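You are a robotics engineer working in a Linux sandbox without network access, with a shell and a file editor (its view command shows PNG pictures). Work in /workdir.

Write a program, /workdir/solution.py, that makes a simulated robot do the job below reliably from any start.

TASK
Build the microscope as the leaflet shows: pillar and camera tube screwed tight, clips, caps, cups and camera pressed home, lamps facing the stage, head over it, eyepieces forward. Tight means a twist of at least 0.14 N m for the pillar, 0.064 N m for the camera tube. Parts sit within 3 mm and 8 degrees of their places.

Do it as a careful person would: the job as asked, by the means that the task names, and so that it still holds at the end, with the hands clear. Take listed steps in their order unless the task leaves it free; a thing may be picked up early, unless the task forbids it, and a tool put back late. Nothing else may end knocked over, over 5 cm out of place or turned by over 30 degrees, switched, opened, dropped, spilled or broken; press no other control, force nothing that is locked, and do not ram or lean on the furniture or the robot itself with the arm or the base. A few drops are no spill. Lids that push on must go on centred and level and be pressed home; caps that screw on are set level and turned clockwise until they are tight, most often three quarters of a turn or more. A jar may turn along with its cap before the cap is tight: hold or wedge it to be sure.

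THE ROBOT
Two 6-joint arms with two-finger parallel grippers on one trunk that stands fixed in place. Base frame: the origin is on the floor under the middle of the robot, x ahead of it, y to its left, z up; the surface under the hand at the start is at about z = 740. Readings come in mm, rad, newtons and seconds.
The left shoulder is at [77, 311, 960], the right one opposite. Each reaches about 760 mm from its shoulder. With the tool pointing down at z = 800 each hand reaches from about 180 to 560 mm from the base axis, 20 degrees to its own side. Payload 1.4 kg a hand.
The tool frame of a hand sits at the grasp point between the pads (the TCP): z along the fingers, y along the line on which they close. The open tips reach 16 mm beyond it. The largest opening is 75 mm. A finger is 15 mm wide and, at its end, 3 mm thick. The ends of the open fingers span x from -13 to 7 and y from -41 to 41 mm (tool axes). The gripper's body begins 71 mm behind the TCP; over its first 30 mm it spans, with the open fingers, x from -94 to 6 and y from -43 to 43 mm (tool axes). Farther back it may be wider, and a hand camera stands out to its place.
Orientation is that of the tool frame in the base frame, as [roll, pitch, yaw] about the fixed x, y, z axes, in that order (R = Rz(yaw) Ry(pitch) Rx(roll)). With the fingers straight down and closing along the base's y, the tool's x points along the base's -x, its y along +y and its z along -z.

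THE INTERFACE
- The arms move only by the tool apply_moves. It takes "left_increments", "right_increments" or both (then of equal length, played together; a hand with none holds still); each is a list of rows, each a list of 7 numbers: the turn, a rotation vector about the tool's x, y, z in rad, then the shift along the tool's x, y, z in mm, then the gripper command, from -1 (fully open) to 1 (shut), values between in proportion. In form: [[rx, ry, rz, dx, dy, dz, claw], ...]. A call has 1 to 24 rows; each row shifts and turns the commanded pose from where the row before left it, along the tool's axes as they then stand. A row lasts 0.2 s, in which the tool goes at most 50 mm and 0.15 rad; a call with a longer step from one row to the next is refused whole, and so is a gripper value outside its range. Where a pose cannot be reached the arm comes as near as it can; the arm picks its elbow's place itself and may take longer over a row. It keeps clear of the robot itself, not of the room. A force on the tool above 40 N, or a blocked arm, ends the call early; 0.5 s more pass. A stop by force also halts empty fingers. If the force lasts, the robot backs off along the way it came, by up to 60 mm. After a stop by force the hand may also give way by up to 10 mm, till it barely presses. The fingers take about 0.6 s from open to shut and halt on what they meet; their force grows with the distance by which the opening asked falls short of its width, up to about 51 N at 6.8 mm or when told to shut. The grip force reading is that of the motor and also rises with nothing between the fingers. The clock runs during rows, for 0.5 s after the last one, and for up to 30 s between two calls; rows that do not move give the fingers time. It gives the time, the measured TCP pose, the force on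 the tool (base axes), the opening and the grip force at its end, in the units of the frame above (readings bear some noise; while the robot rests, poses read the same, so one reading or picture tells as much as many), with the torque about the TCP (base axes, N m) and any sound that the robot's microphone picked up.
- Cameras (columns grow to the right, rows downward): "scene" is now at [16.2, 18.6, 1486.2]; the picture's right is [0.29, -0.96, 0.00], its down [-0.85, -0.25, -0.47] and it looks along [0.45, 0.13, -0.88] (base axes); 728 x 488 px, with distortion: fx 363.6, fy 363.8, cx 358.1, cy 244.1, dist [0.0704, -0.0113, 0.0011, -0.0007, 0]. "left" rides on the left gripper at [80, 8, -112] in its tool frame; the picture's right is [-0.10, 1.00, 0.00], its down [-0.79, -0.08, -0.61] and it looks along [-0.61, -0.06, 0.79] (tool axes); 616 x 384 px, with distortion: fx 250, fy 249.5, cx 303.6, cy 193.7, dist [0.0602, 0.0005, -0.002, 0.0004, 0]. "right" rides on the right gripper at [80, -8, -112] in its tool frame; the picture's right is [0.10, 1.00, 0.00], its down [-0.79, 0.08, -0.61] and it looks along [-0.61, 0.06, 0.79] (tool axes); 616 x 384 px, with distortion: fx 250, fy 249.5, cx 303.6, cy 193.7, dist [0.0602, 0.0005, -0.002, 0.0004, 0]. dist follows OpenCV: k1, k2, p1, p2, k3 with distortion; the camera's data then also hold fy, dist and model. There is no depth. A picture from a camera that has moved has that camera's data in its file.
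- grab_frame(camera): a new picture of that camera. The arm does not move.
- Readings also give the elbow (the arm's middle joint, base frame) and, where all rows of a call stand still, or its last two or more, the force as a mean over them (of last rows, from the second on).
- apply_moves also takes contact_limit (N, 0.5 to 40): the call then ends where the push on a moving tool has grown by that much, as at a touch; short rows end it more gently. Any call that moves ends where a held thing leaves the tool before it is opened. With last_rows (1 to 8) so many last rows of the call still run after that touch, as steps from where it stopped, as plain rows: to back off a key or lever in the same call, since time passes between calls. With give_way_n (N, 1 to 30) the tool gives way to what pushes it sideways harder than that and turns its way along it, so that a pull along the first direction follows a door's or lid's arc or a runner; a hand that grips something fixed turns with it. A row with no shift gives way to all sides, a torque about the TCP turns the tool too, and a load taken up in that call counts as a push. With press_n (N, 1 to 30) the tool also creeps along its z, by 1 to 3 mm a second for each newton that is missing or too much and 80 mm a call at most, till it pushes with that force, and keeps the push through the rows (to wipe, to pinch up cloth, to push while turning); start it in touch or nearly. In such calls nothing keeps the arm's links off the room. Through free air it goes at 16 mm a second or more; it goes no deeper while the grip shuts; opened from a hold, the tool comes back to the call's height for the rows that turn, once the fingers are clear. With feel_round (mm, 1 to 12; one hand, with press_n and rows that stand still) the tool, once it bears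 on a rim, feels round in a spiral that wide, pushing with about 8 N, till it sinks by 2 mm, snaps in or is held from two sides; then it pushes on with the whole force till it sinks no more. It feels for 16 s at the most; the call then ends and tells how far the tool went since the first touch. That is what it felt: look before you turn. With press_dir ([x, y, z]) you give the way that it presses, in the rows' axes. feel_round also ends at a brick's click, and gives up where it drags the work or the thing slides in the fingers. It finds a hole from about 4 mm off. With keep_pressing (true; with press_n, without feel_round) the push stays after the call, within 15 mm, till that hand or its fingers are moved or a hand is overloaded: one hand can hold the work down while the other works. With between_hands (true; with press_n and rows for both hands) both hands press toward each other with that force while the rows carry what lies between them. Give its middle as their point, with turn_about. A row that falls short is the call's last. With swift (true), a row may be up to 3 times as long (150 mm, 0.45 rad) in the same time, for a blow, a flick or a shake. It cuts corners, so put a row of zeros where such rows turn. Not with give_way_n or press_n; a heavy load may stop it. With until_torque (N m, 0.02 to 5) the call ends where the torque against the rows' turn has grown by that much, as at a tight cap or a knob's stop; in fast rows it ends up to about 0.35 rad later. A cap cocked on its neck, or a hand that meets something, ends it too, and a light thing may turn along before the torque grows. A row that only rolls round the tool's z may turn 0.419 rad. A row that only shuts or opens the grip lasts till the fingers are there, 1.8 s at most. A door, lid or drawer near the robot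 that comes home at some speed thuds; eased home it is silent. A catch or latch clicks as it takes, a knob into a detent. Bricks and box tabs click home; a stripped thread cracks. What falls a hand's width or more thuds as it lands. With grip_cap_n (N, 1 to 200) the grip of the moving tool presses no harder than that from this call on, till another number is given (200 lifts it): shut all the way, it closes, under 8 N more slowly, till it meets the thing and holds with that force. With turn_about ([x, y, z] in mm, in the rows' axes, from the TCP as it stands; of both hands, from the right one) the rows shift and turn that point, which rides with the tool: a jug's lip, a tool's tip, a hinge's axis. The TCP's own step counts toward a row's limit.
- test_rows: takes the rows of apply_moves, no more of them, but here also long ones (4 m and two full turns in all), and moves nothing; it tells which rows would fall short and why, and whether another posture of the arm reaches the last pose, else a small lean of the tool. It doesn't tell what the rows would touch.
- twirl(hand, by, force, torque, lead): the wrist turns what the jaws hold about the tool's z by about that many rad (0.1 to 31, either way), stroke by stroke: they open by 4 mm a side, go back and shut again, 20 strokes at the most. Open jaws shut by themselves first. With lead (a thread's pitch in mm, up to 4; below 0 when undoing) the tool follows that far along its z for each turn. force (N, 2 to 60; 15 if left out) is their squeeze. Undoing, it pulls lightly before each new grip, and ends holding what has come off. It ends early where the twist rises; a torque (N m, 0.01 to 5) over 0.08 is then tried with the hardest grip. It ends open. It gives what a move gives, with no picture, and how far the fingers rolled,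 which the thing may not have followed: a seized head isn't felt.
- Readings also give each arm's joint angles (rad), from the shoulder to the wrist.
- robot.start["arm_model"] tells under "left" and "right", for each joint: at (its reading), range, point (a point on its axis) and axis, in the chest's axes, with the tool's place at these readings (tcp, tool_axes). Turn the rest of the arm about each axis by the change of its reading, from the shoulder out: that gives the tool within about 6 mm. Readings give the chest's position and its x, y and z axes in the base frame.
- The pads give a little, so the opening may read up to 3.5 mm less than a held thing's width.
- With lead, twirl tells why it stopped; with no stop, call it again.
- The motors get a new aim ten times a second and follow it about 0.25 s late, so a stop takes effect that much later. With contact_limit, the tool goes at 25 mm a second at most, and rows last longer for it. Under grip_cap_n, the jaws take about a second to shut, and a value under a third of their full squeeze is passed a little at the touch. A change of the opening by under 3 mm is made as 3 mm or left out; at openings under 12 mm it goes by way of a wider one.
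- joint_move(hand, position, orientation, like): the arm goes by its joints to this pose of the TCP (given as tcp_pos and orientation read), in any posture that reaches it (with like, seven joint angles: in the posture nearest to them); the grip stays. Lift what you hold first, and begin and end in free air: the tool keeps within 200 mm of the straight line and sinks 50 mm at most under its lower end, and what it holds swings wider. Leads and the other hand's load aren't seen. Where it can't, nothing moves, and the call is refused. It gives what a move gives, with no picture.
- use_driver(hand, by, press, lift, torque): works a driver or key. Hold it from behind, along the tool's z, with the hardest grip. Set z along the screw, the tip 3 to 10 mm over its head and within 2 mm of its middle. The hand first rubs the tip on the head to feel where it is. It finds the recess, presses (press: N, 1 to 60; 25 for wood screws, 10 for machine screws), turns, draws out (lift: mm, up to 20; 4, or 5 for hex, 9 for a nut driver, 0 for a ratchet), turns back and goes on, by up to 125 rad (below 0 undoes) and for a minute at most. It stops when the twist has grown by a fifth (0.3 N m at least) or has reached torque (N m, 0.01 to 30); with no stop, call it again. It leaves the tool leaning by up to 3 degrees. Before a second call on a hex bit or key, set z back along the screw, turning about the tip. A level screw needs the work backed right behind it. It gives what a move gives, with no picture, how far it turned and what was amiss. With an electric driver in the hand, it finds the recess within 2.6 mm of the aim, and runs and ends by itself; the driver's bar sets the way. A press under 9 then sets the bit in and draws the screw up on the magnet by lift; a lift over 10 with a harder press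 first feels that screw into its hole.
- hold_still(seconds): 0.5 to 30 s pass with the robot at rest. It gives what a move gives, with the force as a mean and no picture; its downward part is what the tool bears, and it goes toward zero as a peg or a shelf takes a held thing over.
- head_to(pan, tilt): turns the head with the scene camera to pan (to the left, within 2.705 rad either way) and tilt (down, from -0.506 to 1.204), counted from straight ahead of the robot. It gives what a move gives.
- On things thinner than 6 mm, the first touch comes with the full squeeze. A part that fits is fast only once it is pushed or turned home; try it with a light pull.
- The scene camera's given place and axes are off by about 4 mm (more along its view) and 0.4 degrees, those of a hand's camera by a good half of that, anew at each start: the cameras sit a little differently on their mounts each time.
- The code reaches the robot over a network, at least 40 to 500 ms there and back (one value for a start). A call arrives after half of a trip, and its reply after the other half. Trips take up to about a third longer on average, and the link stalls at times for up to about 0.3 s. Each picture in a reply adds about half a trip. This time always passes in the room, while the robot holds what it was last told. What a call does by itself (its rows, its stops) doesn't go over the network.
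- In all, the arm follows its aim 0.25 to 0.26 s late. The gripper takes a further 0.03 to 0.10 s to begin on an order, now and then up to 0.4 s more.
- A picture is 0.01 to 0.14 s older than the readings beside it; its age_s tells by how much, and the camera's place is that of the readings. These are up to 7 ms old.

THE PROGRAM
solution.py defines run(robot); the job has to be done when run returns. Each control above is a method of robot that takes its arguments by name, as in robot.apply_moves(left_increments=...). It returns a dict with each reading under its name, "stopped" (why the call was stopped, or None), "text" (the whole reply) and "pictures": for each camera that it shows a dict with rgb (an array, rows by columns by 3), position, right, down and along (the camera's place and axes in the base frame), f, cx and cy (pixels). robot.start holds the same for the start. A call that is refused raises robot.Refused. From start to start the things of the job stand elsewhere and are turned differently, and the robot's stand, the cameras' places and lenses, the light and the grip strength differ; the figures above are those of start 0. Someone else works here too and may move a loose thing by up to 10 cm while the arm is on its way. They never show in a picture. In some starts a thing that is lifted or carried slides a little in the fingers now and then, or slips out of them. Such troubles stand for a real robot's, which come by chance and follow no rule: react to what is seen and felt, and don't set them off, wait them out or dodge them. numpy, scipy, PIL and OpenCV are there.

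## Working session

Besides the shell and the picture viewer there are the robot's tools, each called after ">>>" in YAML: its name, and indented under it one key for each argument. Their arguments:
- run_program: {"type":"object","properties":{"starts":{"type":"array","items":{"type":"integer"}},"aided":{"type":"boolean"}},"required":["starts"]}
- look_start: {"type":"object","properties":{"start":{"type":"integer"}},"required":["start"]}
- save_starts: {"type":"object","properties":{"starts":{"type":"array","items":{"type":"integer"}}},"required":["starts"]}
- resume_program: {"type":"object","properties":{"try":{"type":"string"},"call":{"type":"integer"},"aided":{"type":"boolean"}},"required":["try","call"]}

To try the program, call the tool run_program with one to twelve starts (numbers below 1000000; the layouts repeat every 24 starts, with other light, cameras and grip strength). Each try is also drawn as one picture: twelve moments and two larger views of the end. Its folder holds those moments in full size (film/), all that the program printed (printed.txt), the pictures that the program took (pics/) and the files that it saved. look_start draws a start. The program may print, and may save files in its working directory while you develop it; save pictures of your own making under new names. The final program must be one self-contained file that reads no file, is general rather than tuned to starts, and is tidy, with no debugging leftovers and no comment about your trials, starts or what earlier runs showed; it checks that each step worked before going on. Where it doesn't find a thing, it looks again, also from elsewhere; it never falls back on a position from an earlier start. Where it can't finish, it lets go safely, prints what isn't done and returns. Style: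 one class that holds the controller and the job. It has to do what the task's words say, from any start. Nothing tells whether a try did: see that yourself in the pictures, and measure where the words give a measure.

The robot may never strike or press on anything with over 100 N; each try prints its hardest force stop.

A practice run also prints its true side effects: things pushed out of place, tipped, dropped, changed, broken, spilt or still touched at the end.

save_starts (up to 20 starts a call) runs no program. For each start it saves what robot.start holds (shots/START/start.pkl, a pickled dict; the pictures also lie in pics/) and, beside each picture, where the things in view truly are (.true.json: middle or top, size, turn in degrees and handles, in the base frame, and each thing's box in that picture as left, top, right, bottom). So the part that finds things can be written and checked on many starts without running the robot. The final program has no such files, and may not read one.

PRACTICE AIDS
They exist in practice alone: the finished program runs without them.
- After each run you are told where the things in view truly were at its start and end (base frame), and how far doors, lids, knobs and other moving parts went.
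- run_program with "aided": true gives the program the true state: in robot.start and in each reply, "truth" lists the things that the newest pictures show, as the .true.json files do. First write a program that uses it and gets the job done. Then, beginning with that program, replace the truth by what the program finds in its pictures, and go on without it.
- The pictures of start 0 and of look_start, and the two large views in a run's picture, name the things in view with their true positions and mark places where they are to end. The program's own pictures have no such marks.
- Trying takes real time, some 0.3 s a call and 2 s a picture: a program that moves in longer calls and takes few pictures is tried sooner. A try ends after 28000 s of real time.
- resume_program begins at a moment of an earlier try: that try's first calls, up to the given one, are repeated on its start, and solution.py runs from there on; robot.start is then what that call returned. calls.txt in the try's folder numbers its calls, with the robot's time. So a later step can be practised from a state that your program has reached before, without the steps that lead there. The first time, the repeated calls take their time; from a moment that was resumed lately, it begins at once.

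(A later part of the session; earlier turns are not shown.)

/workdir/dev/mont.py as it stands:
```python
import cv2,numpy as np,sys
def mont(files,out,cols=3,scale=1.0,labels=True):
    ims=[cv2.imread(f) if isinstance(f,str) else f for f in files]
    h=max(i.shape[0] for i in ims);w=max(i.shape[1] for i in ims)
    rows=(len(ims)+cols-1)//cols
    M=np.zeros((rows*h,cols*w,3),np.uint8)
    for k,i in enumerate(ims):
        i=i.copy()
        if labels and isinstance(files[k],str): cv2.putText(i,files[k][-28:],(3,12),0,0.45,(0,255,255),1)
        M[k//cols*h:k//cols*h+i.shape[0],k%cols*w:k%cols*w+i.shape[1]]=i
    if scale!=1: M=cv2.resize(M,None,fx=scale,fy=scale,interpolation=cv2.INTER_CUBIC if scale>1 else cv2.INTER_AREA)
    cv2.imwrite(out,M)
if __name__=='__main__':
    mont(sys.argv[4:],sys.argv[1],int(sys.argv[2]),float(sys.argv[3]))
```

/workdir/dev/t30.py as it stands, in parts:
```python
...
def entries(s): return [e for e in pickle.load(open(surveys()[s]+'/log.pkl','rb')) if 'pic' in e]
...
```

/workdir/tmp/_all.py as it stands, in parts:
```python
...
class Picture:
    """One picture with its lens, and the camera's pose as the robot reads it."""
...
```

```bash
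cd /workdir; cat src/m_*.py
```

```text
    # ------------------------------------------------------------ taking and leaving parts

    def grasp(self, part, leg, squeeze=None):
        """Takes a part with a leg's grip, after a close look at it and at what lies round it."""
        belief, hand, width = self.belief, leg.hand, min(leg.width + leg.start.spare, 75)
        self.park(OTHER[hand])
        self.claw[hand] = max(self.claw[hand], 1 - 2 * width / 75)
        self.go(hand, belief.pose(part) @ leg.take @ frame(-35 * Z))
        self.open(hand, width)
        self.review(hand, part)
        self.slide(hand, belief.pose(part) @ leg.take @ frame(-14 * Z))
        self.review(hand, part, wide=False)
        tool = belief.pose(part) @ leg.take
        self.settle(hand, tool @ frame(-5 * Z), tolerance=2.5)
        miss = self.settle(hand, tool, tolerance=1.0 if part.shape.radius < 32 or part.kind in ("plate", "lamp") else 2.0)
        if np.linalg.norm(miss[:3]) > 5:
            raise Trouble(f"something is in the way at the {part.kind}")
        width = self.shut(hand, squeeze or SQUEEZE.get(part.kind, 50))
        self.note("grasp", part.kind, miss, width, leg.width)
        if not -4.5 - 6 * (part.kind == "cup") < width - leg.width < 3:
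            self.open(hand, leg.width + leg.start.spare)
            if part.seat is None:
                belief.loosen(part, doubt((4, 4, 1), (3, 3, 12)))
            raise Trouble(f"the {part.kind} is not in the grip")

    def hold(self, part, leg):
        """From now on a part rides with the hand whose fingers have shut on it and lined it up."""
        belief, hand = self.belief, leg.hand
        belief.hand_over(part, hand)
        part.pose = turned(part.pose, swing(part.pose[:3, :3] @ leg.grip[:3, 1], Y), apply(part.pose, leg.point))
        part.pose = shifted(part.pose, -apply(part.pose, leg.point)[1] * Y)
        part.pinched, self.gripped = leg.point, belief.width[hand]
        belief.loosen(part, belief.in_grip(part, (0.6, 20, 0.6), (20, 2, 20)))
        slopes = both(belief.pose(hand)).T @ belief.between(part, hand, apply(belief.pose(part), leg.point))
        belief.constrain(slopes[[1, 3, 5]], np.zeros(3), np.array([0.3, 0.012, 0.012]))
        if part.kind in ("clip", "lamp"):
            roll = lever(belief.pose(part)[:3, :3] @ (part.shape.middle - leg.point))[:, 3:] @ belief.pose(part)[:3, 2]
            belief.loosen(part, np.outer(roll, roll) * (2 * DEG) ** 2)

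    def pick_up(self, part, leg):
        self.grasp(part, leg)
        self.hold(part, leg)
        self.slide(leg.hand, shifted(self.belief.pose(leg.hand), leg.start.out))
        self.check_hold(part)

    def check_hold(self, part):
        share = self.look(part.holder, part)[part]
        self.note("held", share, self.belief.width[part.holder])
        if self.belief.width[part.holder] < 0.5 * self.gripped:
            raise Trouble(f"the {part.kind} has slipped out")

    def let_go(self, hand, spare):
        """Opens the fingers and draws them back."""
        tool = self.belief.pose(hand)
        self.open(hand, self.belief.width[hand] + spare + 1)
        self.withdraw(hand, -35 * tool[:3, 2], 35 * unit(Z - tool[:3, 2]), 35 * Z)

    def set_down(self, part, stop, goal):
        belief, hand = self.belief, part.holder
        self.go(hand, shifted(goal, 22 * Z) @ inverse(part.pose))
        self.check_hold(part)
        self.review(hand)
        self.slide(hand, shifted(goal, 5 * Z) @ inverse(part.pose))
        self.settle(hand, shifted(goal, 3 * Z) @ inverse(part.pose), tolerance=2)
        low = apply(belief.pose(part), part.shape.cloud)
        low = low[low[:, 2].argmin()]
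        self.dip(hand, low, Z, low[2] - TABLE + 0.5)
        pose = belief.pose(part)
        self.note("down", difference(pose, goal))
        belief.hand_over(part, None)
        belief.pin(part, frame([*pose[:2, 3], goal[2, 3]], goal[:3, :3]), np.zeros((6, 6)))
        belief.loosen(part, doubt((2.5, 2.5, 0.4), (1.5, 1.5, 5)))
        self.let_go(hand, stop.spare)
        self.review(hand, part, wide=False)

    def put_aside(self, part):
        """Lays a held part on a free place of the mat."""
        belief = self.belief
        _, stop, goal = best_goal(belief, part, table_stops(belief, Space(belief, part.holder), part))
        if stop is None:
            raise Trouble(f"there is no place to lay the {part.kind} down")
        self.set_down(part, stop, goal)

    # ------------------------------------------------------------ putting parts in

    def home(self, seat):
        return self.belief.pose(seat.parent) @ seat.pose

    def tip(self, part):
        return apply(self.belief.pose(part), part.shape.low[2] * Z)

    def offset(self, part, seat):
        """Where a part's lower end is against where it is when home, in the seat's axes."""
        return apply(inverse(self.home(seat)), self.tip(part)) - part.shape.low[2] * Z

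    def yaw(self, part, seat, folds=None):
        """By how much a part is turned from the way it has to face in its seat."""
        axes, folds = (inverse(self.home(seat)) @ self.belief.pose(part))[:3, :3], folds or (4 if part.kind == "camera" else 1)
        return wrap(folds * math.atan2(axes[1, 0] - axes[0, 1], axes[0, 0] + axes[1, 1])) / folds

    def tool_for(self, part, seat, offset, yaw=None):
        """The tool's pose that puts a held part square to its seat, by this offset in the seat's axes from home."""
        yaw = self.yaw(part, seat, 1) if yaw is None else yaw
        return self.home(seat) @ frame(offset, spin(2, yaw)) @ inverse(part.pose)

    def watch(self, part, seat, eyes, slides=True):
        shares = [self.look(eye, seat.parent, part, slides=slides) for eye in eyes]
        slopes = self.belief.between(part, seat.parent, self.tip(part))[:3]
        self.note("watch", [(s[part], s[seat.parent]) for s in shares], self.offset(part, seat), "sd", np.sqrt(np.diag(slopes @ self.belief.covariance @ slopes.T)))
        return max(share[part] or 0 for share in shares)

    def witness(self, hand, seat):
        """Brings the other hand's camera to see a seat's mouth from the side. Gives the cameras that see it."""
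        home = self.home(seat)
        mouth, axis = apply(home, (SHAPES[seat.kind].low[2] + seat.entry) * Z), home[:3, 2]
        sight = unit(mouth - apply(self.belief.pose(hand), [80, 0, -112]))
        targets = [mouth + up * axis + 6 * side for up in (1, 8, 16) for side in (X, Y, -X, -Y)]
        return [hand] if self.vantage(OTHER[hand], targets, 170, (15, 50), [sight, axis]) is None else [OTHER[hand], hand]

    def poise(self, part, seat, spot, yaw):
        """Holds a part where a dip of the shoulder takes it to this spot at its seat's mouth."""
        hand, home = part.holder, self.home(seat)
        fall = self.fall(hand, self.tip(part))
        offset = np.append(spot, seat.entry) + 3.2 * (fall @ home[:3, :3]) / (fall @ home[:3, 2])
        miss = self.settle(hand, self.tool_for(part, seat, offset, yaw), apply(home, offset + part.shape.low[2] * Z),
                           unit(fall), 0.55 * seat.catch)
        self.note("poised", spot, miss)

    def push(self, part, seat, forces):
        """Pushes a held part toward its seat with one force after another. Gives how far it still is from home."""
        tool = self.tool_for(part, seat, self.offset(part, seat) * Z)
        self.bear(part.holder, [tool] * len(forces), self.tip(part), -np.outer(forces, self.home(seat)[:3, 2]))
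        self.note("push", forces[-1], self.offset(part, seat), np.array(self.reply[part.holder + "_wrist_force"]))
        return self.offset(part, seat)[2]

    def enter(self, part, seat, yaw):
        """Brings a held part into the mouth of its seat, trying spot after spot round where it is seen."""
        hand, axis = part.holder, self.home(seat)[:3, 2]
        self.go(hand, self.tool_for(part, seat, (seat.entry + 14) * Z, yaw))
        self.check_hold(part)
        eyes = self.witness(hand, seat)
        self.slide(hand, self.tool_for(part, seat, (seat.entry + 7) * Z, yaw), 4)
        for count, spot in enumerate(PECKS):
            if count % 3 == 0:
                self.watch(part, seat, eyes)
            self.poise(part, seat, spot * seat.catch, yaw)
            self.dip(hand, self.tip(part), axis, self.offset(part, seat)[2] - seat.entry + min(seat.free, 2.8))
            self.note("dipped", seat.entry, self.offset(part, seat))
            if seat.drop or self.push(part, seat, [1, 2, 3, 3]) < seat.entry - 0.55 * seat.free:
                self.watch(part, seat, eyes, slides=not seat.drop)
                if seat.drop or self.offset(part, seat)[2] < seat.entry - 0.4 * seat.free:
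                    return
            self.push(part, seat, [1, 0])
            self.dip(hand, self.tip(part), axis, self.offset(part, seat)[2] - seat.entry - 3)
        raise Trouble(f"the {part.kind} does not go in")

    def lower(self, part, seat, yaw):
        """Slides a held part down to its seat, pushing harder while it sticks."""
        height, force = self.offset(part, seat)[2], 2.0
        while height > 1.2 and force < 15:
            heights = np.linspace(height, max(height - 30, -0.5), 3 + int(min(height, 30) / 5))
            path = [self.tool_for(part, seat, h * Z, yaw) for h in heights]
            self.bear(part.holder, path, self.tip(part), -force * self.home(seat)[:3, 2])
            height, before = self.offset(part, seat)[2], height
            force += 3 if height > (before + heights[-1]) / 2 else 0
            self.note("lowered", force, self.offset(part, seat), np.array(self.reply[part.holder + "_wrist_force"]))
        self.push(part, seat, [force, force + 1, force + 1])
        return self.push(part, seat, [force / 2, 0])

    def press(self, part, seat):
        """Presses a held part toward its seat, harder and harder, till it is heard to snap in."""
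        self.heard.clear()
        before = 3
        for force in range(6, 31, 3):
            self.push(part, seat, np.linspace(before, force, 4)[1:])
            before = force
            if any("snap" in sound or "click" in sound for sound in self.heard):
                seat.fast = True
                break
        self.push(part, seat, np.linspace(before, 0, 5)[1:])

    def stamp(self, part, seat):
        """Presses a part that sits loosely on its seat home with the fingertips."""
        belief, found = self.belief, best_stamp(self.belief, part)
        if found is None:
            raise Trouble(f"no hand can press the {part.kind} home")
        (hand, touch), (height, width), axis = found, TOPS[part.kind], self.home(seat)[:3, 2]
        self.note("stamp", hand, angle(touch[:3, 2], -Z) / DEG)
        self.park(OTHER[hand])
        self.claw[hand] = 1 - 2 * width / 75
        self.go(hand, belief.pose(part) @ frame(12 * Z) @ touch)
        self.review(hand, part, wide=False)
        top = apply(belief.pose(part), height * Z)
        self.settle(hand, belief.pose(part) @ frame(2.5 * Z) @ touch, top + 2.5 * axis, axis, 0.9)
        self.heard.clear()
        for force in range(3, 31, 3):
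            self.bear(hand, [belief.pose(part) @ touch] * 3, top, -np.outer(force - np.arange(2, -1, -1), axis))
            self.note("stamped", force, difference(belief.pose(hand), belief.pose(part) @ touch), np.array(self.reply[hand + "_wrist_force"]))
            seat.fast = any("snap" in sound for sound in self.heard)
            if seat.fast:
                break
        self.bear(hand, [belief.pose(part) @ touch] * 4, top, -np.outer(np.linspace(force, 0, 5)[1:], axis))
        self.withdraw(hand, 30 * axis, 30 * unit(axis - belief.pose(hand)[:3, 2]))
        if seat.fast:
            belief.pin(part, seat.pose @ frame(axes=spin(2, self.yaw(part, seat, 1))), doubt(0.4, (seat.lean, seat.lean, 3 * (part.kind in SWIVELS))))
        self.confirm(part, seat, hand)

    def leave(self, part, seat, height):
        """Lets go of a part that is in its seat, this far from home, and sees that it stays there."""
        belief, hand = self.belief, part.holder
        pose = seat.pose @ frame(height * Z, spin(2, self.yaw(part, seat, 1) * (part.kind in SWIVELS)))
        part.holder, part.seat, seat.part = seat.parent, seat, part
        belief.pin(part, pose, doubt((0.4, 0.4, 0.4 if seat.fast else 1.5), (seat.lean, seat.lean, 3 * (part.kind in SWIVELS))))
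        self.let_go(hand, 7)
        self.confirm(part, seat, hand)

    def confirm(self, part, seat, hand):
        share = self.watch(part, seat, [hand])
        self.note("tilt", angle(part.pose[:3, 2], seat.pose[:3, 2]) / DEG, "yaw", self.yaw(part, seat) / DEG)

    def bring(self, part, seat):
        """Takes a loose part to its seat, by way of the table where the grip has to change, and puts it in."""
        belief = self.belief
        for _ in range(5):
            cost, legs = plan(belief, part, seat)
            self.note("plan", part.kind, cost, [(leg.hand, np.degrees(angle((leg.goal @ leg.grip)[:3, 2], -Z))) for leg in legs])
            if not legs:
                raise Trouble(f"no hand reaches the {part.kind} and its seat")
            leg = legs[0]
            self.pick_up(part, leg)
            _, stop, goal = best_goal(belief, part, seat_stops(belief, Space(belief, leg.hand), seat) if leg.end.seated else [leg.end])
            if stop is None:
                self.put_aside(part)
            elif stop.seated:
                break
            else:
                self.set_down(part, stop, goal)
        else:
            raise Trouble(f"the {part.kind} cannot be taken the right way")
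        yaw, height = rotvec(inverse(self.home(seat)) @ goal)[2], 0.0
        self.enter(part, seat, yaw)
        self.park(OTHER[leg.hand])
        if seat.fit == "press":
            self.press(part, seat)
        elif seat.fit == "screw":
            height = SCREWS[part.kind].turns * SCREWS[part.kind].lead
            self.push(part, seat, [4, 4, 2, 0])
        elif not seat.drop:
            self.lower(part, seat, yaw)
        self.leave(part, seat, height)

    # ------------------------------------------------------------ turning parts in their seats

    def take_to_turn(self, part, yaw, squeeze=None):
        """Grips a seated part for turning it. Gives the leg, the part's axis as a pose at the pads, and the tool's arc."""
        found = best_stroke(self.belief, part, yaw)
        if found is None:
            raise Trouble(f"no hand can turn the {part.kind}")
        leg, stroke = found
        self.note("stroke", part.kind, leg.hand, yaw / DEG, stroke / DEG, angle((self.belief.pose(part) @ leg.take)[:3, 2], -Z) / DEG, leg.point)
        self.grasp(part, leg, squeeze)
        return leg, self.belief.pose(part) @ frame(leg.point[2] * Z), stroke

    def arc(self, tool, pivot, yaw):
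        shares = np.linspace(0, 1, math.ceil(abs(yaw) / 0.125) + 2)
        return [turned(tool, share * yaw * pivot[:3, 2], pivot[:3, 3]) for share in shares]

    def screw(self, part, seat):
        """Turns a part clockwise, stroke by stroke, till the pads slip on it at a twist well above the one asked for."""
        belief, thread = self.belief, SCREWS[part.kind]
        leg, pivot, stroke = self.take_to_turn(part, -200 * DEG, thread.squeeze)
        hand, down = leg.hand, -pivot[:3, 2]
        arc = self.arc(belief.pose(hand), pivot, stroke)
        while True:
            twists = []
            for half in (arc[:len(arc) // 2], arc[len(arc) // 2:]):
                self.bear(hand, [belief.pose(hand), *half, half[-1], half[-1]], pivot[:3, 3], thread.press * down)
                twists.append(-self.twist(hand, pivot))
            self.bear(hand, [belief.pose(hand)] * 2, pivot[:3, 3], np.zeros(3))
            part.turns -= stroke / (2 * math.pi)
            self.note("twist", twists, part.turns, self.spy(hand))
            seat.fast = np.mean(twists) > thread.twist and part.turns > 0.7 * thread.turns
            if seat.fast or part.turns > thread.turns + 2.5:
                break
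            self.open(hand, leg.width + 12)
            self.follow(hand, [self.reading(hand, tool) for tool in [*arc[::-3], arc[0]]], 45)
            self.shut(hand, thread.squeeze)
        belief.pin(part, seat.pose, doubt((0.3, 0.3, 0.3 if seat.fast else 2), (seat.lean, seat.lean, 0)))
        if seat.parent.kind in SWIVELS:
            self.unsettle(seat.parent, 10)
        self.let_go(hand, 9)
        self.confirm(part, seat, hand)
        if not seat.fast:
            raise Trouble(f"the {part.kind} does not get tight")

    def unsettle(self, part, degrees, yaw=0.0):
        """Allows that a seated part has turned about its axis by about this angle."""
        part.pose = about_z(part.pose, yaw)
        span = self.belief.span(part)
        self.belief.covariance[span, span] += doubt(0.15, (0.3 * part.seat.lean, 0.3 * part.seat.lean, degrees))

    def swivel(self, part, seat):
        """Turns a seated part till it faces as it should."""
        belief = self.belief
        for _ in range(6):
            if abs(self.yaw(part, seat)) < ASKEW[part.kind]:
                return
            leg, pivot, stroke = self.take_to_turn(part, -self.yaw(part, seat))
            hand, tool = leg.hand, belief.pose(leg.hand)
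            stroke = min(stroke, -self.yaw(part, seat), key=abs) if abs(stroke) > 20 * DEG else -self.yaw(part, seat)
            done = aim = 0.0
            for _ in range(4):
                arc = self.arc(turned(tool, done * pivot[:3, 2], pivot[:3, 3]), pivot, aim + stroke - 2 * done)
                aim += stroke - done
                self.bear(hand, arc + arc[-1:], pivot[:3, 3], -0.5 * pivot[:3, 2])
                done = rotvec(belief.pose(hand) @ inverse(tool)) @ pivot[:3, 2]
                self.note("swivel", stroke / DEG, done / DEG, self.twist(hand, pivot))
                if abs(stroke - done) < 0.4 * ASKEW[part.kind]:
                    break
            self.bear(hand, [belief.pose(hand)] * 2, pivot[:3, 3], np.zeros(3))
            self.unsettle(part, 2 + abs(done) / DEG / 15, done)
            self.let_go(hand, 9)
            self.confirm(part, seat, hand)
        raise Trouble(f"the {part.kind} does not face the right way")

    # ------------------------------------------------------------ the job

    def recover(self):
        """Frees both hands after a step that has not worked."""
        belief = self.belief
        for hand in sorted(SIDE, key=lambda hand: belief.held(hand) is not None):
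            part = belief.held(hand)
            if part and belief.width[hand] < 0.5 * self.gripped:
                self.lose(part)
            elif part:
                self.withdraw(hand, 25 * Z, 45 * Z)
                self.put_aside(part)
            if min(Space(belief, hand).clearance(belief.posture(hand), belief.width[hand])) < 10:
                self.let_go(hand, 8 * (self.claw[hand] == 1))
            self.park(hand)

    def fill(self, seat):
        """Gets one seat's part in, fast and facing the right way."""
        if seat.part is None:
            parts = [thing for thing in self.belief.things if thing.kind == seat.kind and thing.seat is None]
            self.bring(min(parts, key=lambda part: plan(self.belief, part, seat)[0] if len(parts) > 1 else 0), seat)
        if seat.fit == "screw" and not seat.fast:
            self.screw(seat.part, seat)
        if seat.kind in SWIVELS:
            self.swivel(seat.part, seat)

    def note(self, *words):
        pass
```

```bash
cd /workdir; cat dev/harness.py dev/lib.py dev/t30.py dev/sol_mech.py; ls dev tmp | head -150
```

```text
import sys,os,glob,json,pickle,time,importlib.util,traceback
os.environ['OMP_NUM_THREADS']=os.environ['OPENBLAS_NUM_THREADS']='1'
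import numpy as np, cv2
cv2.setNumThreads(1)
def load():
    src=''.join(open(f).read() for f in sorted(glob.glob('/workdir/src/[a-z]_*.py')))
    open('prog.py','w').write(src); spec=importlib.util.spec_from_file_location('prog',os.path.abspath('prog.py')); m=importlib.util.module_from_spec(spec); sys.modules['prog']=m; spec.loader.exec_module(m); return m
sys.path.insert(0,'/workdir/dev'); P=load(); np.set_printoptions(precision=1,suppress=True,linewidth=220)
class Tap:
    def __init__(s,robot): s.r=robot; s.n=0; s.start=robot.start; s.Refused=robot.Refused; s.sounds=[]; s.truth=None
    def __getattr__(s,k):
        f=getattr(s.r,k)
        def g(**kw):
            s.n+=1; r=f(**kw)
            for l in r['text'].split('\n'):
                if any(w in l.lower() for w in('sound','click','thud','crack','hear')): s.sounds.append(l); LOG.write('   SOUND %d %s %s\n'%(s.n,l,r.get('heard')))
            if r.get('truth'): s.truth=r['truth']
            if r.get('stopped'): LOG.write('   STOP %d %s\n'%(s.n,r['stopped']))
            return r
        return g
LOG=open('log.txt','w',buffering=1); JL=open('joints.txt','w',buffering=1); os.makedirs('seen',exist_ok=True)
def fmt(w):
    if isinstance(w,np.ndarray) and w.shape==(6,): return '[%.1f %.1f %.1f|%.1f %.1f %.1f]'%(*w[:3],*np.degrees(w[3:]))
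    if isinstance(w,(float,np.floating)): return '%.2f'%w
    if isinstance(w,(list,tuple)): return '('+' '.join(map(fmt,w))+')'
    return str(w)
SH={id(v):k for k,v in P.SHAPES.items()}
def dump(obj,f):
    p=pickle.Pickler(open(f,'wb')); p.persistent_id=lambda o:SH.get(id(o)) if isinstance(o,P.Shape) else None; p.dump(obj)
def undump(f):
    u=pickle.Unpickler(open(f,'rb')); u.persistent_load=lambda k:P.SHAPES[k]; return u.load()
class Dev(P.Builder):
    def note(s,*w): LOG.write('%d '%s.robot.n+' '.join(map(fmt,w))+s.err+'\n'); s.err=''
    err=''; stale=False
    def review(s,hand,*parts,wide=True):
        r=s.look(hand,*parts)
        if parts: s.note('review',r[parts[0]])
        if s.stale: s.stale=False; raise P.Trouble('something has moved')
    def spy(s,hand):
        s.robot.grab_frame(camera=hand); return [(x['name'][-6:],x['centre'][2],x['yaw']) for x in s.robot.truth if x['name'] in('pillar','camera tube','microscope head','focus arm') and x['centre'][2]>840]
    def lose(s,part): raise SystemError('lost '+part.kind)
    def look(s,name,*a,**k):
        s.robot.truth=None; r=super().look(name,*a,**k)
        if s.robot.truth: s.moved()
        if a and s.robot.truth: s.against(a[-1],name)
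        dump((name,s.picture.rgb,s.picture.lens,s.picture.distortion,s.picture.read,s.belief),'seen/%d.pkl'%s.robot.n); return r
    def moved(s):
        import lib; B=s.belief; T=s.robot.truth; T=T['things'] if isinstance(T,dict) else T; mid=lambda t:P.apply(B.pose(t),t.shape.middle)
        for x in T:
            k=lib.NAMES.get(x['name']); ts=[t for t in B.things if t.kind==k]
            if k is None or any(np.linalg.norm(mid(t)-x['centre'])<16 for t in ts): continue
            ts=[t for t in ts if t.holder is None and np.linalg.norm(mid(t)-x['centre'])<125]; p=lib.true_things(0,[x])[0][1]
            if ts: B.pin(ts[0],p,P.doubt(3,3)); s.note('MOVED',k); s.stale=True
            elif k=='cup' and sum(t.kind==k for t in B.things)<2: B.add(k,p,P.doubt((3,3,0.5),1)); s.note('NEW',k)
    def against(s,t,name):
        import lib; B=s.belief; T=s.robot.truth; T=T['things'] if isinstance(T,dict) else T
        def err(t):
            m=P.apply(B.pose(t),t.shape.middle); c=[x for x in T if lib.NAMES.get(x['name'])==t.kind]
            if not c: return None
            x=min(c,key=lambda x:np.linalg.norm(m-x['centre'])); return m-x['centre'],x
        e,b=err(t),err(t.seat.parent if t.seat else B.things[0])
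        if e: s.err=' ~%s tilt %.0f/%s yaw %s z %s'%((e[0]-(b[0] if b else 0)).round(1),P.angle(B.pose(t)[:3,2],P.Z)/P.DEG,e[1]['tilt'],e[1]['yaw'],e[1]['centre'][2])
    def play(s,hand,aims,**k):
        try: super().play(hand,aims,**k)
        finally:
            r=s.belief.read[hand]; JL.write('%d %s lag %s fr %s tcp %s w %.1f\n'%(s.robot.n,hand[0],((P.backward(hand,s.aim[hand])-r-s.lead(hand,r))*1e3).round(),(s.friction(hand,r)*1e3).round(),s.belief.pose(hand)[:3,3],s.belief.width[hand]))
    def save(s,tag):
        dump((s.robot.n,{k:v for k,v in s.__dict__.items() if k not in('robot','picture','reply')}),'state_%d.pkl'%s.robot.n); s.note('== SAVED',tag,'cpu %.0f'%time.process_time())
    def restore(s,f):
        s.robot.n,d=undump(f); s.__dict__.update(d); s.drift={h:20 for h in P.SIDE}; s.take(s.robot.start)
    def from_truth(s):
        import lib
        S=int(os.getcwd().split('start')[-1].split('_')[0])%24; B=s.belief
        for h in P.SIDE: s.follow(h,[P.PARK])
        pic=P.Picture(s.robot.grab_frame(camera='scene')['pictures']['scene']); B.mat=lib.mat_of(pic,pic.read)
        for k,p,ex in lib.true_things(S):
            B.add(k,p,P.doubt((3,3,0.05),(0.02,0.02,1)) if k=='base' else P.doubt((3,3,0.5),(0.3,0.3,2)) if 'tray' in k else P.doubt((3,3,0.7),(1,1,4)) if ex else P.doubt((4,4,4),(10,10,8)))
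        for xy in CUPS.get(S,()): B.add('cup',P.resting('cup',P.Z,np.array(xy,float)),P.doubt((5,5,0.5),(1,1,1)))
        B.add('leaflet',lib.leaflet_of(pic,pic.read,B.mat)[0],P.doubt(1,1)); s.look('scene')
        base=B.things[0].pose[:3,3]; lo,hi=B.mat
        for h in P.SIDE:
            far=hi[1]-170 if h=='left' else lo[1]+170; done=[]
            for t in (base,[lo[0]+120,far,740],[lo[0]+330,far,740],base):
                q=s.vantage(h,np.array(t,float),280,(45,90),done)
                if q is not None: done.append(q); s.look(h)
            s.park(h)
        s.save('survey')
CUPS={1:[(434,-375),(224,-151)],0:[(426,-227)],17:[(357,-320)]}
import glob,pickle,json,sys,time
_src=''.join(open(f).read() for f in sorted(glob.glob('/workdir/src/[a-z]_*.py')))
open('/workdir/tmp/_all.py','w').write(_src)
exec(compile(_src,'/workdir/tmp/_all.py','exec'))
np.set_printoptions(precision=2,suppress=True,linewidth=200)
from mont import mont
def overlay(pic,camera,scene,idx=None,zoom=3,box=None,flip=True,size=None,alledges=False):
    pts=[]
    for i in (range(len(scene)) if idx is None else idx):
        if alledges:
            sh,po=scene[i]; seen=inverse(camera)@po; p,_,ex=sh.outline(inverse(seen)[:3,3]); p=apply(seen,p[ex]); p=p[p[:,2]>15]
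            if len(p):
                far=np.linalg.norm(p,axis=1); p=p[cast(scene,camera,p/far[:,None])[0]>far-1.2]; pts+=[(u,(0,255,255)) for u in pic.project(p)]
            continue
        e=Edges(pic,camera,scene,i)
        if e.count:
            e.measure(3)
            t,w=e.match(np.zeros(e.count),0.9)
            pts+=[(u,(0,255,0) if k>0.5*w0 else (0,0,255)) for u,k,w0 in zip(e.pixels,w,e.weight)]
    if box=='auto':
        P=np.array([u for u,_ in pts]) if pts else np.array([[0,0],[615,383.]]); c=(P.min(0)+P.max(0))/2; r=(P.max(0)-P.min(0)).max()/2+12
        box=(c[0]-r,c[1]-r,c[0]+r,c[1]+r); zoom=(size or 400)/(2*r)
    if box is None: box=(0,0,pic.width,pic.height)
    W,H=int(round((box[2]-box[0])*zoom)),int(round((box[3]-box[1])*zoom))
    M=np.array([[-zoom,0,zoom*box[2]],[0,-zoom,zoom*box[3]]],float) if flip else np.array([[zoom,0,-zoom*box[0]],[0,zoom,-zoom*box[1]]],float)
    im=cv2.warpAffine(pic.rgb[...,::-1],M,(W,H),flags=cv2.INTER_CUBIC); im=(255*(im/255.)**0.75).astype(np.uint8)
    for u,c in pts:
        v=M[:,:2]@u+M[:,2]; cv2.circle(im,(int(v[0]*16),int(v[1]*16)),18,c,-1,cv2.LINE_AA,4)
    return im
def truth_pose(t,shape):
    R=rot([0,0,t['yaw']*DEG]); return frame(np.array(t['centre'])-R@shape.middle,R)
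def alltruth(s):
    seen={}
    for c in ['scene','left','right']:
        for t in json.load(open(f'/workdir/shots/{s}/pics/000_{c}.true.json'))['things']: seen[(t['name'],tuple(t['centre']))]=t
    return list(seen.values())

NAMES={'microscope base':'base','blue filter':'filter','stage plate':'plate','spot lamp':'lamp','spacer sleeve':'sleeve','focus arm':'arm','microscope head':'head','eyepiece':'eyepiece','stage clip':'clip','pillar':'pillar','pillar cap':'cap','camera tube':'tube','microscope camera':'camera','eye cup':'cup'}
def true_things(s,T=None):
    "kind, pose, exact"
    out=[]
    for t in T or alltruth(s%24):
        k=NAMES.get(t['name'])
        if k is None: continue
        R=spin(2,t['yaw']*DEG); exact=t['tilt'] in (0,90)
        if t['tilt']>45:
            R=R@{'clip':spin(2,math.pi/2)@spin(1,-math.pi/2),'lamp':spin(2,math.pi/2)@spin(1,math.pi/2),'head':spin(0,t['tilt']*DEG) if t['tilt']<80 else spin(1,math.pi/2)}.get(k,spin(1,math.pi/2))
        out.append((k,frame(np.array(t['centre'])-R@SHAPES[k].middle,R),exact))
        if k in('plate','pillar') and T is None: out.append(('wide tray' if k=='plate' else 'small tray',frame([*t['centre'][:2],740],spin(2,t['yaw']*DEG)),True))
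    return out
def feed(B,r):
    for h in SIDE: B.take_reading(h,joint_angles(r,h),r[h+'_width'])
def surveys(): return {int(f.split('start')[1]):f for f in sorted(glob.glob('/workdir/runs/01[012]_start*'))}

def mat_of(pic,C):
    c=pic.smooth; green=(c[...,1]>1.2*c[...,0])&(c[...,1]>1.06*c[...,2]); n,lab,stt,_=cv2.connectedComponentsWithStats(green.astype(np.uint8)); k=1+stt[1:,4].argmax()
    px=np.argwhere(lab==k)[:,::-1]; R=pic.rays(px)@C[:3,:3].T; W=C[:3,3]+R*((740-C[2,3])/R[:,2:]); return np.percentile(W[:,:2],[0.2,99.8],axis=0)
def true_belief(s):
    B=Belief(); pic=Picture([e for e in pickle.load(open(surveys()[s]+'/log.pkl','rb')) if 'pic' in e][0]['pic']); m=mat_of(pic,pic.read)
    for h in SIDE: B.take_reading(h,PARK.copy(),75)
    for k,p,ex in true_things(s): B.add(k,p,doubt(1,1))
    b=[t for t in B.things if t.kind=='base'][0]
    back=min((745,795,845,893,942,991,1040),key=lambda v:abs(v-m[1,0])); left=min((438,488,538,588,638,688),key=lambda v:abs(v-m[1,1]))
    B.mat=np.array([[back-700,left-978],[back,left]],float); B.add('leaflet',leaflet_of(pic,pic.read,B.mat)[0],doubt(1,1))
    return B
def leaflet_of(pic,C,mat):
    c=pic.smooth; green=((c[...,1]>1.2*c[...,0])&(c[...,1]>1.06*c[...,2])).astype(np.float32); white=(c.min(2)>1.0*np.median(c[green>0][:,1])).astype(np.float32)*(1-green)
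    L=rot(38*DEG*Y); ys=np.linspace(-210,210,22); zs=np.linspace(10,120,6)
    def rim(d): return np.array([(0,y,d) for y in ys]+[(0,w*(218-d),z) for z in zs for w in(1,-1)])@L.T
    g=np.mgrid[mat[1,0]-290:mat[1,0]-160:4,mat[:,1].mean()-200:mat[:,1].mean()+200:6,-9:9.1:1.5].reshape(3,-1).T
    P=inverse(C)@frames(np.c_[g[:,:2],np.full(len(g),TABLE)],spin(2,g[:,2]*DEG))
    sc=sum((pic.sample(pic.project(spread(P,rim(d))),white)+pic.sample(pic.project(spread(P,rim(-d))),green)).mean(1) for d in (4,9))
    return C@P[sc.argmax()],sc.max()/4
"EKF over the surveys from truth -> tmp/fit_S.pkl (things, cameras); colour statistics"
from lib import *
import lib; sys.modules['prog']=lib
def entries(s): return [e for e in pickle.load(open(surveys()[s]+'/log.pkl','rb')) if 'pic' in e]
def setup(B,e):
    feed(B,e['r'])
    for h in SIDE: B.way[h]=e['way'][h].copy()
if __name__=='__main__':
  rows=[]
  for s in map(int,sys.argv[1:]):
    E=entries(s); B=Belief(); setup(B,E[0]); pic=Picture(E[0]['pic']); B.mat=mat_of(pic,pic.read)
    for k,p,ex in true_things(s):
        B.add(k,p,doubt((3,3,0.05),(0.02,0.02,1)) if k=='base' else doubt((3,3,0.5),(0.3,0.3,2)) if 'tray' in k else doubt((3,3,0.7),(1,1,4)) if ex else doubt((4,4,4),(10,10,8)))
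    B.add('leaflet',leaflet_of(pic,pic.read,B.mat)[0],doubt(1,1))
    for n,e in enumerate(E):
        setup(B,e); pic=Picture(e['pic']); name=e['cam']
        for f in (0,1) if name in SIDE else (): B.observe(name,pic,f)
        sh={t:B.observe(name,pic,t) for t in sorted(B.things,key=lambda t:(t.kind!='base','tray' in t.kind,-t.shape.radius)) if t.kind!='leaflet'}
        if n in (0,1,9): continue
        C=B.camera(name,pic)[0]; st=3; px=np.mgrid[0:pic.width:st,0:pic.height:st].T; d,m,o=(v.reshape(px.shape[:2]) for v in cast(B.scene(),C,pic.rays(px.reshape(-1,2))))
        W=C[:3,3]+(pic.rays(px.reshape(-1,2))@C[:3,:3].T).reshape(*d.shape,3)*d[...,None]
        m[(o<0)&~((W[...,:2]>B.mat[0]+15)&(W[...,:2]<B.mat[1]-15)).all(-1)]=NOTHING
        c=pic.smooth[::st,::st]; ref=np.median(c[m==MAT],0); key=(m+10*(o+1)).astype(np.float32); pure=cv2.erode(key,np.ones((2,2)))==cv2.dilate(key,np.ones((3,3)))
        for k in np.unique(key[pure]).astype(int):
            i=k//10-1; t=B.things[i] if 0<=i<len(B.things) else None
            if k%10==NOTHING or (t and (t.kind=='leaflet' or (sh[t] or 0)<0.5)): continue
            v=c[pure&(key==k)]; v=v[::max(1,len(v)//60)]; rows.append((s,name,t.kind if t else '-',k%10,ref,v))
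    pickle.dump([(t.kind,B.pose(t)) for t in B.things],open(f'/workdir/tmp/fit_{s}.pkl','wb'))
  pickle.dump(rows,open('/workdir/tmp/col_%s.pkl'%sys.argv[1],'wb'))
exec(open('/workdir/dev/harness.py').read())
def run(robot):
    b=Dev(Tap(robot)); cfg={}; exec(open('/workdir/dev/cfg.py').read(),cfg)
    if cfg.get('STATE'): b.restore(glob.glob('/workdir/runs/'+cfg['STATE'])[0])
    else: b.from_truth()
    B=b.belief
    try:
        if 'before' in cfg: cfg['before'](b,P,np)
        for n in cfg.get('GROUPS',range(13)):
            for i,seat in enumerate(b.steps[n]):
                ps=[t for t in B.things if t.kind==seat.on and (t.seat or t.kind=='base')]
                if not ps or not [t for t in B.things if t.kind==seat.kind and t.seat in (None,seat)]: continue
                seat.parent=ps[i%len(ps)]
                for k in range(3):
                    try: b.fill(seat); break
                    except P.Trouble as e: b.note('TROUBLE',e); b.recover()
                b.save(seat.kind)
        if 'after' in cfg: cfg['after'](b,P,np)
    except Exception: LOG.write(traceback.format_exc())
dev:
__pycache__
ba.py
cfg.py
crops.py
ctl.py
geo.py
harness.py
lib.py
models.py
mont.py
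show.py
sol_mech.py
sol_sync.py
sub.py
survey_run.py
t1.py
t10.py
t11.py
t12.py
t13.py
t14.py
t15.py
t16.py
t17.py
t18.py
t19.py
t2.py
t20.py
t21.py
t22.py
t23.py
t24.py
t25.py
t26.py
t27.py
t28.py
t29.py
t3.py
t30.py
t31.py
t32.py
t33.py
t4.py
t5.py
t6.py
t7.py
t8.py
t9.py
v.py
variants.py

tmp:
_all.py
a.png
a.txt
allcams.pkl
b.png
b.txt
basecams.pkl
basecams2.pkl
c.png
cams7.pkl
col_0.pkl
col_12.pkl
fit1.pkl
fit_0.pkl
fit_1.pkl
fit_10.pkl
fit_11.pkl
fit_12.pkl
fit_13.pkl
fit_14.pkl
fit_15.pkl
fit_16.pkl
fit_17.pkl
fit_18.pkl
fit_19.pkl
fit_2.pkl
fit_20.pkl
fit_21.pkl
fit_22.pkl
fit_23.pkl
fit_3.pkl
fit_4.pkl
fit_5.pkl
fit_6.pkl
fit_7.pkl
fit_8.pkl
fit_9.pkl
fithead.pkl
freecams.pkl
m.png
m1.png
surveyfit.pkl
```

```bash
cd /workdir; cat dev/survey_run.py; cat dev/mont.py; cat > dev/t34.py <<'EOF'
from t30 import *
s=int(sys.argv[1]); E=entries(s)
ims=[Picture(e['pic']).rgb[...,::-1] for e in E]
cv2.imwrite('/workdir/tmp/a.png',cv2.resize(ims[-1],None,fx=2,fy=2,interpolation=cv2.INTER_CUBIC))
h=[cv2.resize(i[::-1,::-1],(462,288),interpolation=cv2.INTER_AREA) for i in ims[1:-1]]
cv2.imwrite('/workdir/tmp/b.png',np.vstack([np.hstack(h[i:i+4]) for i in range(0,16,4)]))
for e in E: print(e['cam'],np.round(e['pic']['position']),np.round(e['pic']['along'],2))
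EOF
cd dev; python t34.py 6
```

```text
import sys,os,time,pickle,glob,json
exec(''.join(open(f).read() for f in sorted(glob.glob('/workdir/src/[a-e]_*.py'))))
PARK=np.array([0,-0.7,1.6,0.3,0,0])
FR=np.array([4,11,9,7,6,6])*1e-3
def run(robot):
    np.set_printoptions(precision=1,suppress=True,linewidth=200)
    log=[]; aim={h:tool_pose(robot.start,h) for h in SIDE}; q={h:backward(h,aim[h]) for h in SIDE}; st={}
    push={}; sag={h:np.zeros(6) for h in SIDE}; way={h:np.zeros(6) for h in SIDE}
    def take(r):
        st['r']=r
        for h in SIDE: q[h]=backward(h,tool_pose(r,h))
        return r
    def play(h,Q):
        for i in range(0,len(Q),24):
            rows=[]
            for G in forward(h,Q[i:i+24]):
                D=inverse(aim[h])@G; rows.append([*map(float,rotvec(D)),*map(float,D[:3,3]),-1.]); aim[h]=G
            r=take(robot.apply_moves(**{h+'_increments':rows}))
            if r['stopped'] or 'commanded' in r['text']: print('STOP',r['stopped'],r['text'][:300]); aim[h]=tool_pose(r,h); return False
        return True
    def glide(h,goal,dead=0.0015,gain=0.6):
        q0=q[h].copy(); d=goal-q0; P=forward(h,q0+np.linspace(0,1,21)[:,None]*d)
        S=20*max(max(np.linalg.norm(difference(a,b)[:3])/36,np.linalg.norm(difference(a,b)[3:])/0.11) for a,b in zip(P,P[1:]))
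        n=int(np.ceil(max(S+4,min(2+8*np.sqrt(S),7)))) if S<3 else int(np.ceil(S+5)); t=np.arange(n)+1.
        v=np.minimum(1,np.minimum(t/3,((n+1-t)/5.)**1.6)); f=np.cumsum(v)/v.sum()
        w=np.sign(d)*(abs(d)>dead); lag0=backward(h,aim[h])-q0; lag=np.where(w!=0,sag[h]+FR*w,lag0-d)
        push[h]=w; play(h,q0+f[:,None]*d+lag0+(lag-lag0)*np.minimum(1,t/2)[:,None])
        res=backward(h,aim[h])-q[h]-sag[h]-FR*w; sag[h]+=gain*res*(w!=0); way[h]=np.where(abs(q[h]-q0)>0.002,np.sign(q[h]-q0),way[h])
        e=difference(forward(h,q[h]),forward(h,goal)); log.append(dict(tag='move',h=h,q0=q0,goal=goal,q=q[h].copy(),aim=backward(h,aim[h]),w=w,n=n,e=e))
        return e
    def fine(h,goal,mode):
        q0=q[h].copy(); d=goal-q0; a0=backward(h,aim[h]); w=np.sign(d)*(abs(d)>0.0015)
        if mode==0: step=d; n=4
        elif mode in(1,3): step=(0.9*d+w*FR*1.2*(w!=push[h]))*(w!=0); n=4 if mode==1 else 12
        else: step=d; n=14
        t=(np.arange(n)+1.)/n; Q=a0+np.minimum(1,t*(3 if mode==2 else 1))[:,None]*step
        if mode==2: Q=Q+(np.array([0,1,0,-1]*4)[:n]*(1.15-t)*(t<0.99))[:,None]*FR*2.6*[1,1,-1,1,1,1]
        play(h,Q); push[h]=np.where(w!=0,w,push[h]); way[h]=np.where(abs(q[h]-q0)>0.002,np.sign(q[h]-q0),way[h])
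        e=difference(forward(h,q[h]),forward(h,goal)); log.append(dict(tag='fine',mode=mode,h=h,q0=q0,goal=goal,q=q[h].copy(),aim=backward(h,aim[h]),a0=a0,w=w,n=n,e=e))
        return e
    def pic(c,tag):
        r=robot.grab_frame(camera=c); log.append(dict(tag=tag,cam=c,pic=r['pictures'][c],way={h:way[h].copy() for h in SIDE},r={k:v for k,v in st['r'].items() if k!='pictures'}))
        return Picture(r['pictures'][c])
    take(robot.start)
    for h in SIDE: glide(h,PARK)
    p=pic('scene','scene')
    c=p.smooth; green=(c[...,1]>1.2*c[...,0])&(c[...,1]>1.06*c[...,2]); n,lab,stt,_=cv2.connectedComponentsWithStats(green.astype(np.uint8)); k=1+stt[1:,4].argmax()
    px=np.argwhere(lab==k)[::5,::-1]; R=p.rays(px)@p.read[:3,:3].T; W=p.read[:3,3]+R*((740-p.read[2,3])/R[:,2:])
    lo,hi=np.percentile(W[:,:2],[0.3,99.7],axis=0); pass
    S=int(os.getcwd().split('start')[-1])%24
    tr=[t for c in ('scene','left','right') for t in json.load(open(f'/workdir/shots/{S}/pics/000_{c}.true.json'))['things']]
    B=np.array([t for t in tr if t['name']=='microscope base'][0]['centre']); rng=np.random.default_rng(S)
    def ok(h,Q,m=45):
        b=balls(h,Q,75); 
        return ((b[...,2]-RADII>900)&(b[...,1]+RADII<hi[1]-m)&(b[...,0]+RADII<lo[0]+470+0.35*(b[...,2]-740)-m)&((b[...,0]-RADII>190)|(b[...,2]-RADII>1060)|(np.arange(len(RADII))>=len(BALLS)))&(SIDE[h]*b[...,1]-RADII>-190)).all(-1)
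    for h in SIDE:
        x0,x1=lo[0]+110,lo[0]+370; ys=(hi[1]-150,(hi[1]+B[1])/2-30) if h=='left' else (lo[1]+150,(lo[1]+B[1])/2+30)
        T=[B,B+[-60,30*SIDE[h],0],B+[30,40*SIDE[h],0],[x1,ys[1],740],[x1,ys[0],740],[x0,ys[0],740],[x0,ys[1],740],B+[-100,0,0]]; done=[]
        for t in T:
            N=4000; el=rng.uniform(45,90,N)*DEG; az=rng.uniform(-np.pi,np.pi,N); d=rng.uniform(270,420,N)
            Rm=spin(2,az)@spin(1,np.pi/2+el)@spin(2,rng.uniform(-np.pi,np.pi,N)); cam=np.array(t)-d[:,None]*Rm[:,:,2]; Rt=Rm@spin(1,15*DEG)
            Q=backward(h,frames(cam-Rt@[80,0,-112],Rt)); k=np.flatnonzero(slack(Q)>0.15); k=k[ok(h,Q[k])]
            sc=-d[k]/150+(np.minimum(np.linalg.norm(Q[k,None]-np.array(done),axis=2).min(1),1.0) if done else 0)-0.15*np.linalg.norm(Q[k]-q[h],axis=1)
            for i in k[np.argsort(-sc)][:60]:
                if ok(h,q[h]+np.linspace(0.1,1,15)[:,None]*(Q[i]-q[h]),30).all():
                    es=[glide(h,Q[i])]
                    for it in range(5):
                        if len(done)%2==0: es.append(fine(h,Q[i],(len(done)//2+S)%4))
                    pic(h,'view'); done.append(Q[i]); break
            else: print(h,'no view',t)
        if not ok(h,q[h]+np.linspace(0.1,1,15)[:,None]*(PARK-q[h]),20).all(): print('park path?')
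        glide(h,PARK)
    pic('scene','scene')
    pickle.dump(log,open('log.pkl','wb'))
import cv2,numpy as np,sys
def mont(files,out,cols=3,scale=1.0,labels=True):
    ims=[cv2.imread(f) if isinstance(f,str) else f for f in files]
    h=max(i.shape[0] for i in ims);w=max(i.shape[1] for i in ims)
    rows=(len(ims)+cols-1)//cols
    M=np.zeros((rows*h,cols*w,3),np.uint8)
    for k,i in enumerate(ims):
        i=i.copy()
        if labels and isinstance(files[k],str): cv2.putText(i,files[k][-28:],(3,12),0,0.45,(0,255,255),1)
        M[k//cols*h:k//cols*h+i.shape[0],k%cols*w:k%cols*w+i.shape[1]]=i
    if scale!=1: M=cv2.resize(M,None,fx=scale,fy=scale,interpolation=cv2.INTER_CUBIC if scale>1 else cv2.INTER_AREA)
    cv2.imwrite(out,M)
if __name__=='__main__':
    mont(sys.argv[4:],sys.argv[1],int(sys.argv[2]),float(sys.argv[3]))
scene [  21.    4. 1488.] [ 0.49  0.03 -0.87]
left [362. 125. 992.] [ 0.71 -0.51 -0.48]
left [ 347.   47. 1042.] [ 0.7   0.14 -0.7 ]
left [ 507.   64. 1051.] [ 0.21  0.41 -0.89]
left [ 464.  196. 1050.] [ 0.27  0.54 -0.8 ]
left [ 476.  254. 1014.] [ 0.47  0.7  -0.54]
left [ 259.  385. 1030.] [ 0.62  0.16 -0.77]
left [ 251.  177. 1019.] [ 0.6   0.44 -0.67]
left [ 426.  106. 1036.] [-0.12 -0.59 -0.8 ]
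right [ 416. -113. 1006.] [ 0.44  0.73 -0.52]
right [ 446.  -50. 1052.] [-0.2   0.44 -0.88]
right [ 455. -172. 1021.] [ 0.12  0.78 -0.61]
right [ 534. -179. 1080.] [-0.07  0.29 -0.95]
right [ 593. -294. 1050.] [-0.14  0.37 -0.92]
right [ 392. -389. 1021.] [-0.26  0.66 -0.71]
right [ 253. -282. 1021.] [ 0.6   0.46 -0.65]
right [ 287.  -56. 1010.] [ 0.78  0.29 -0.56]
scene [  21.    4. 1488.] [ 0.49  0.03 -0.87]
```

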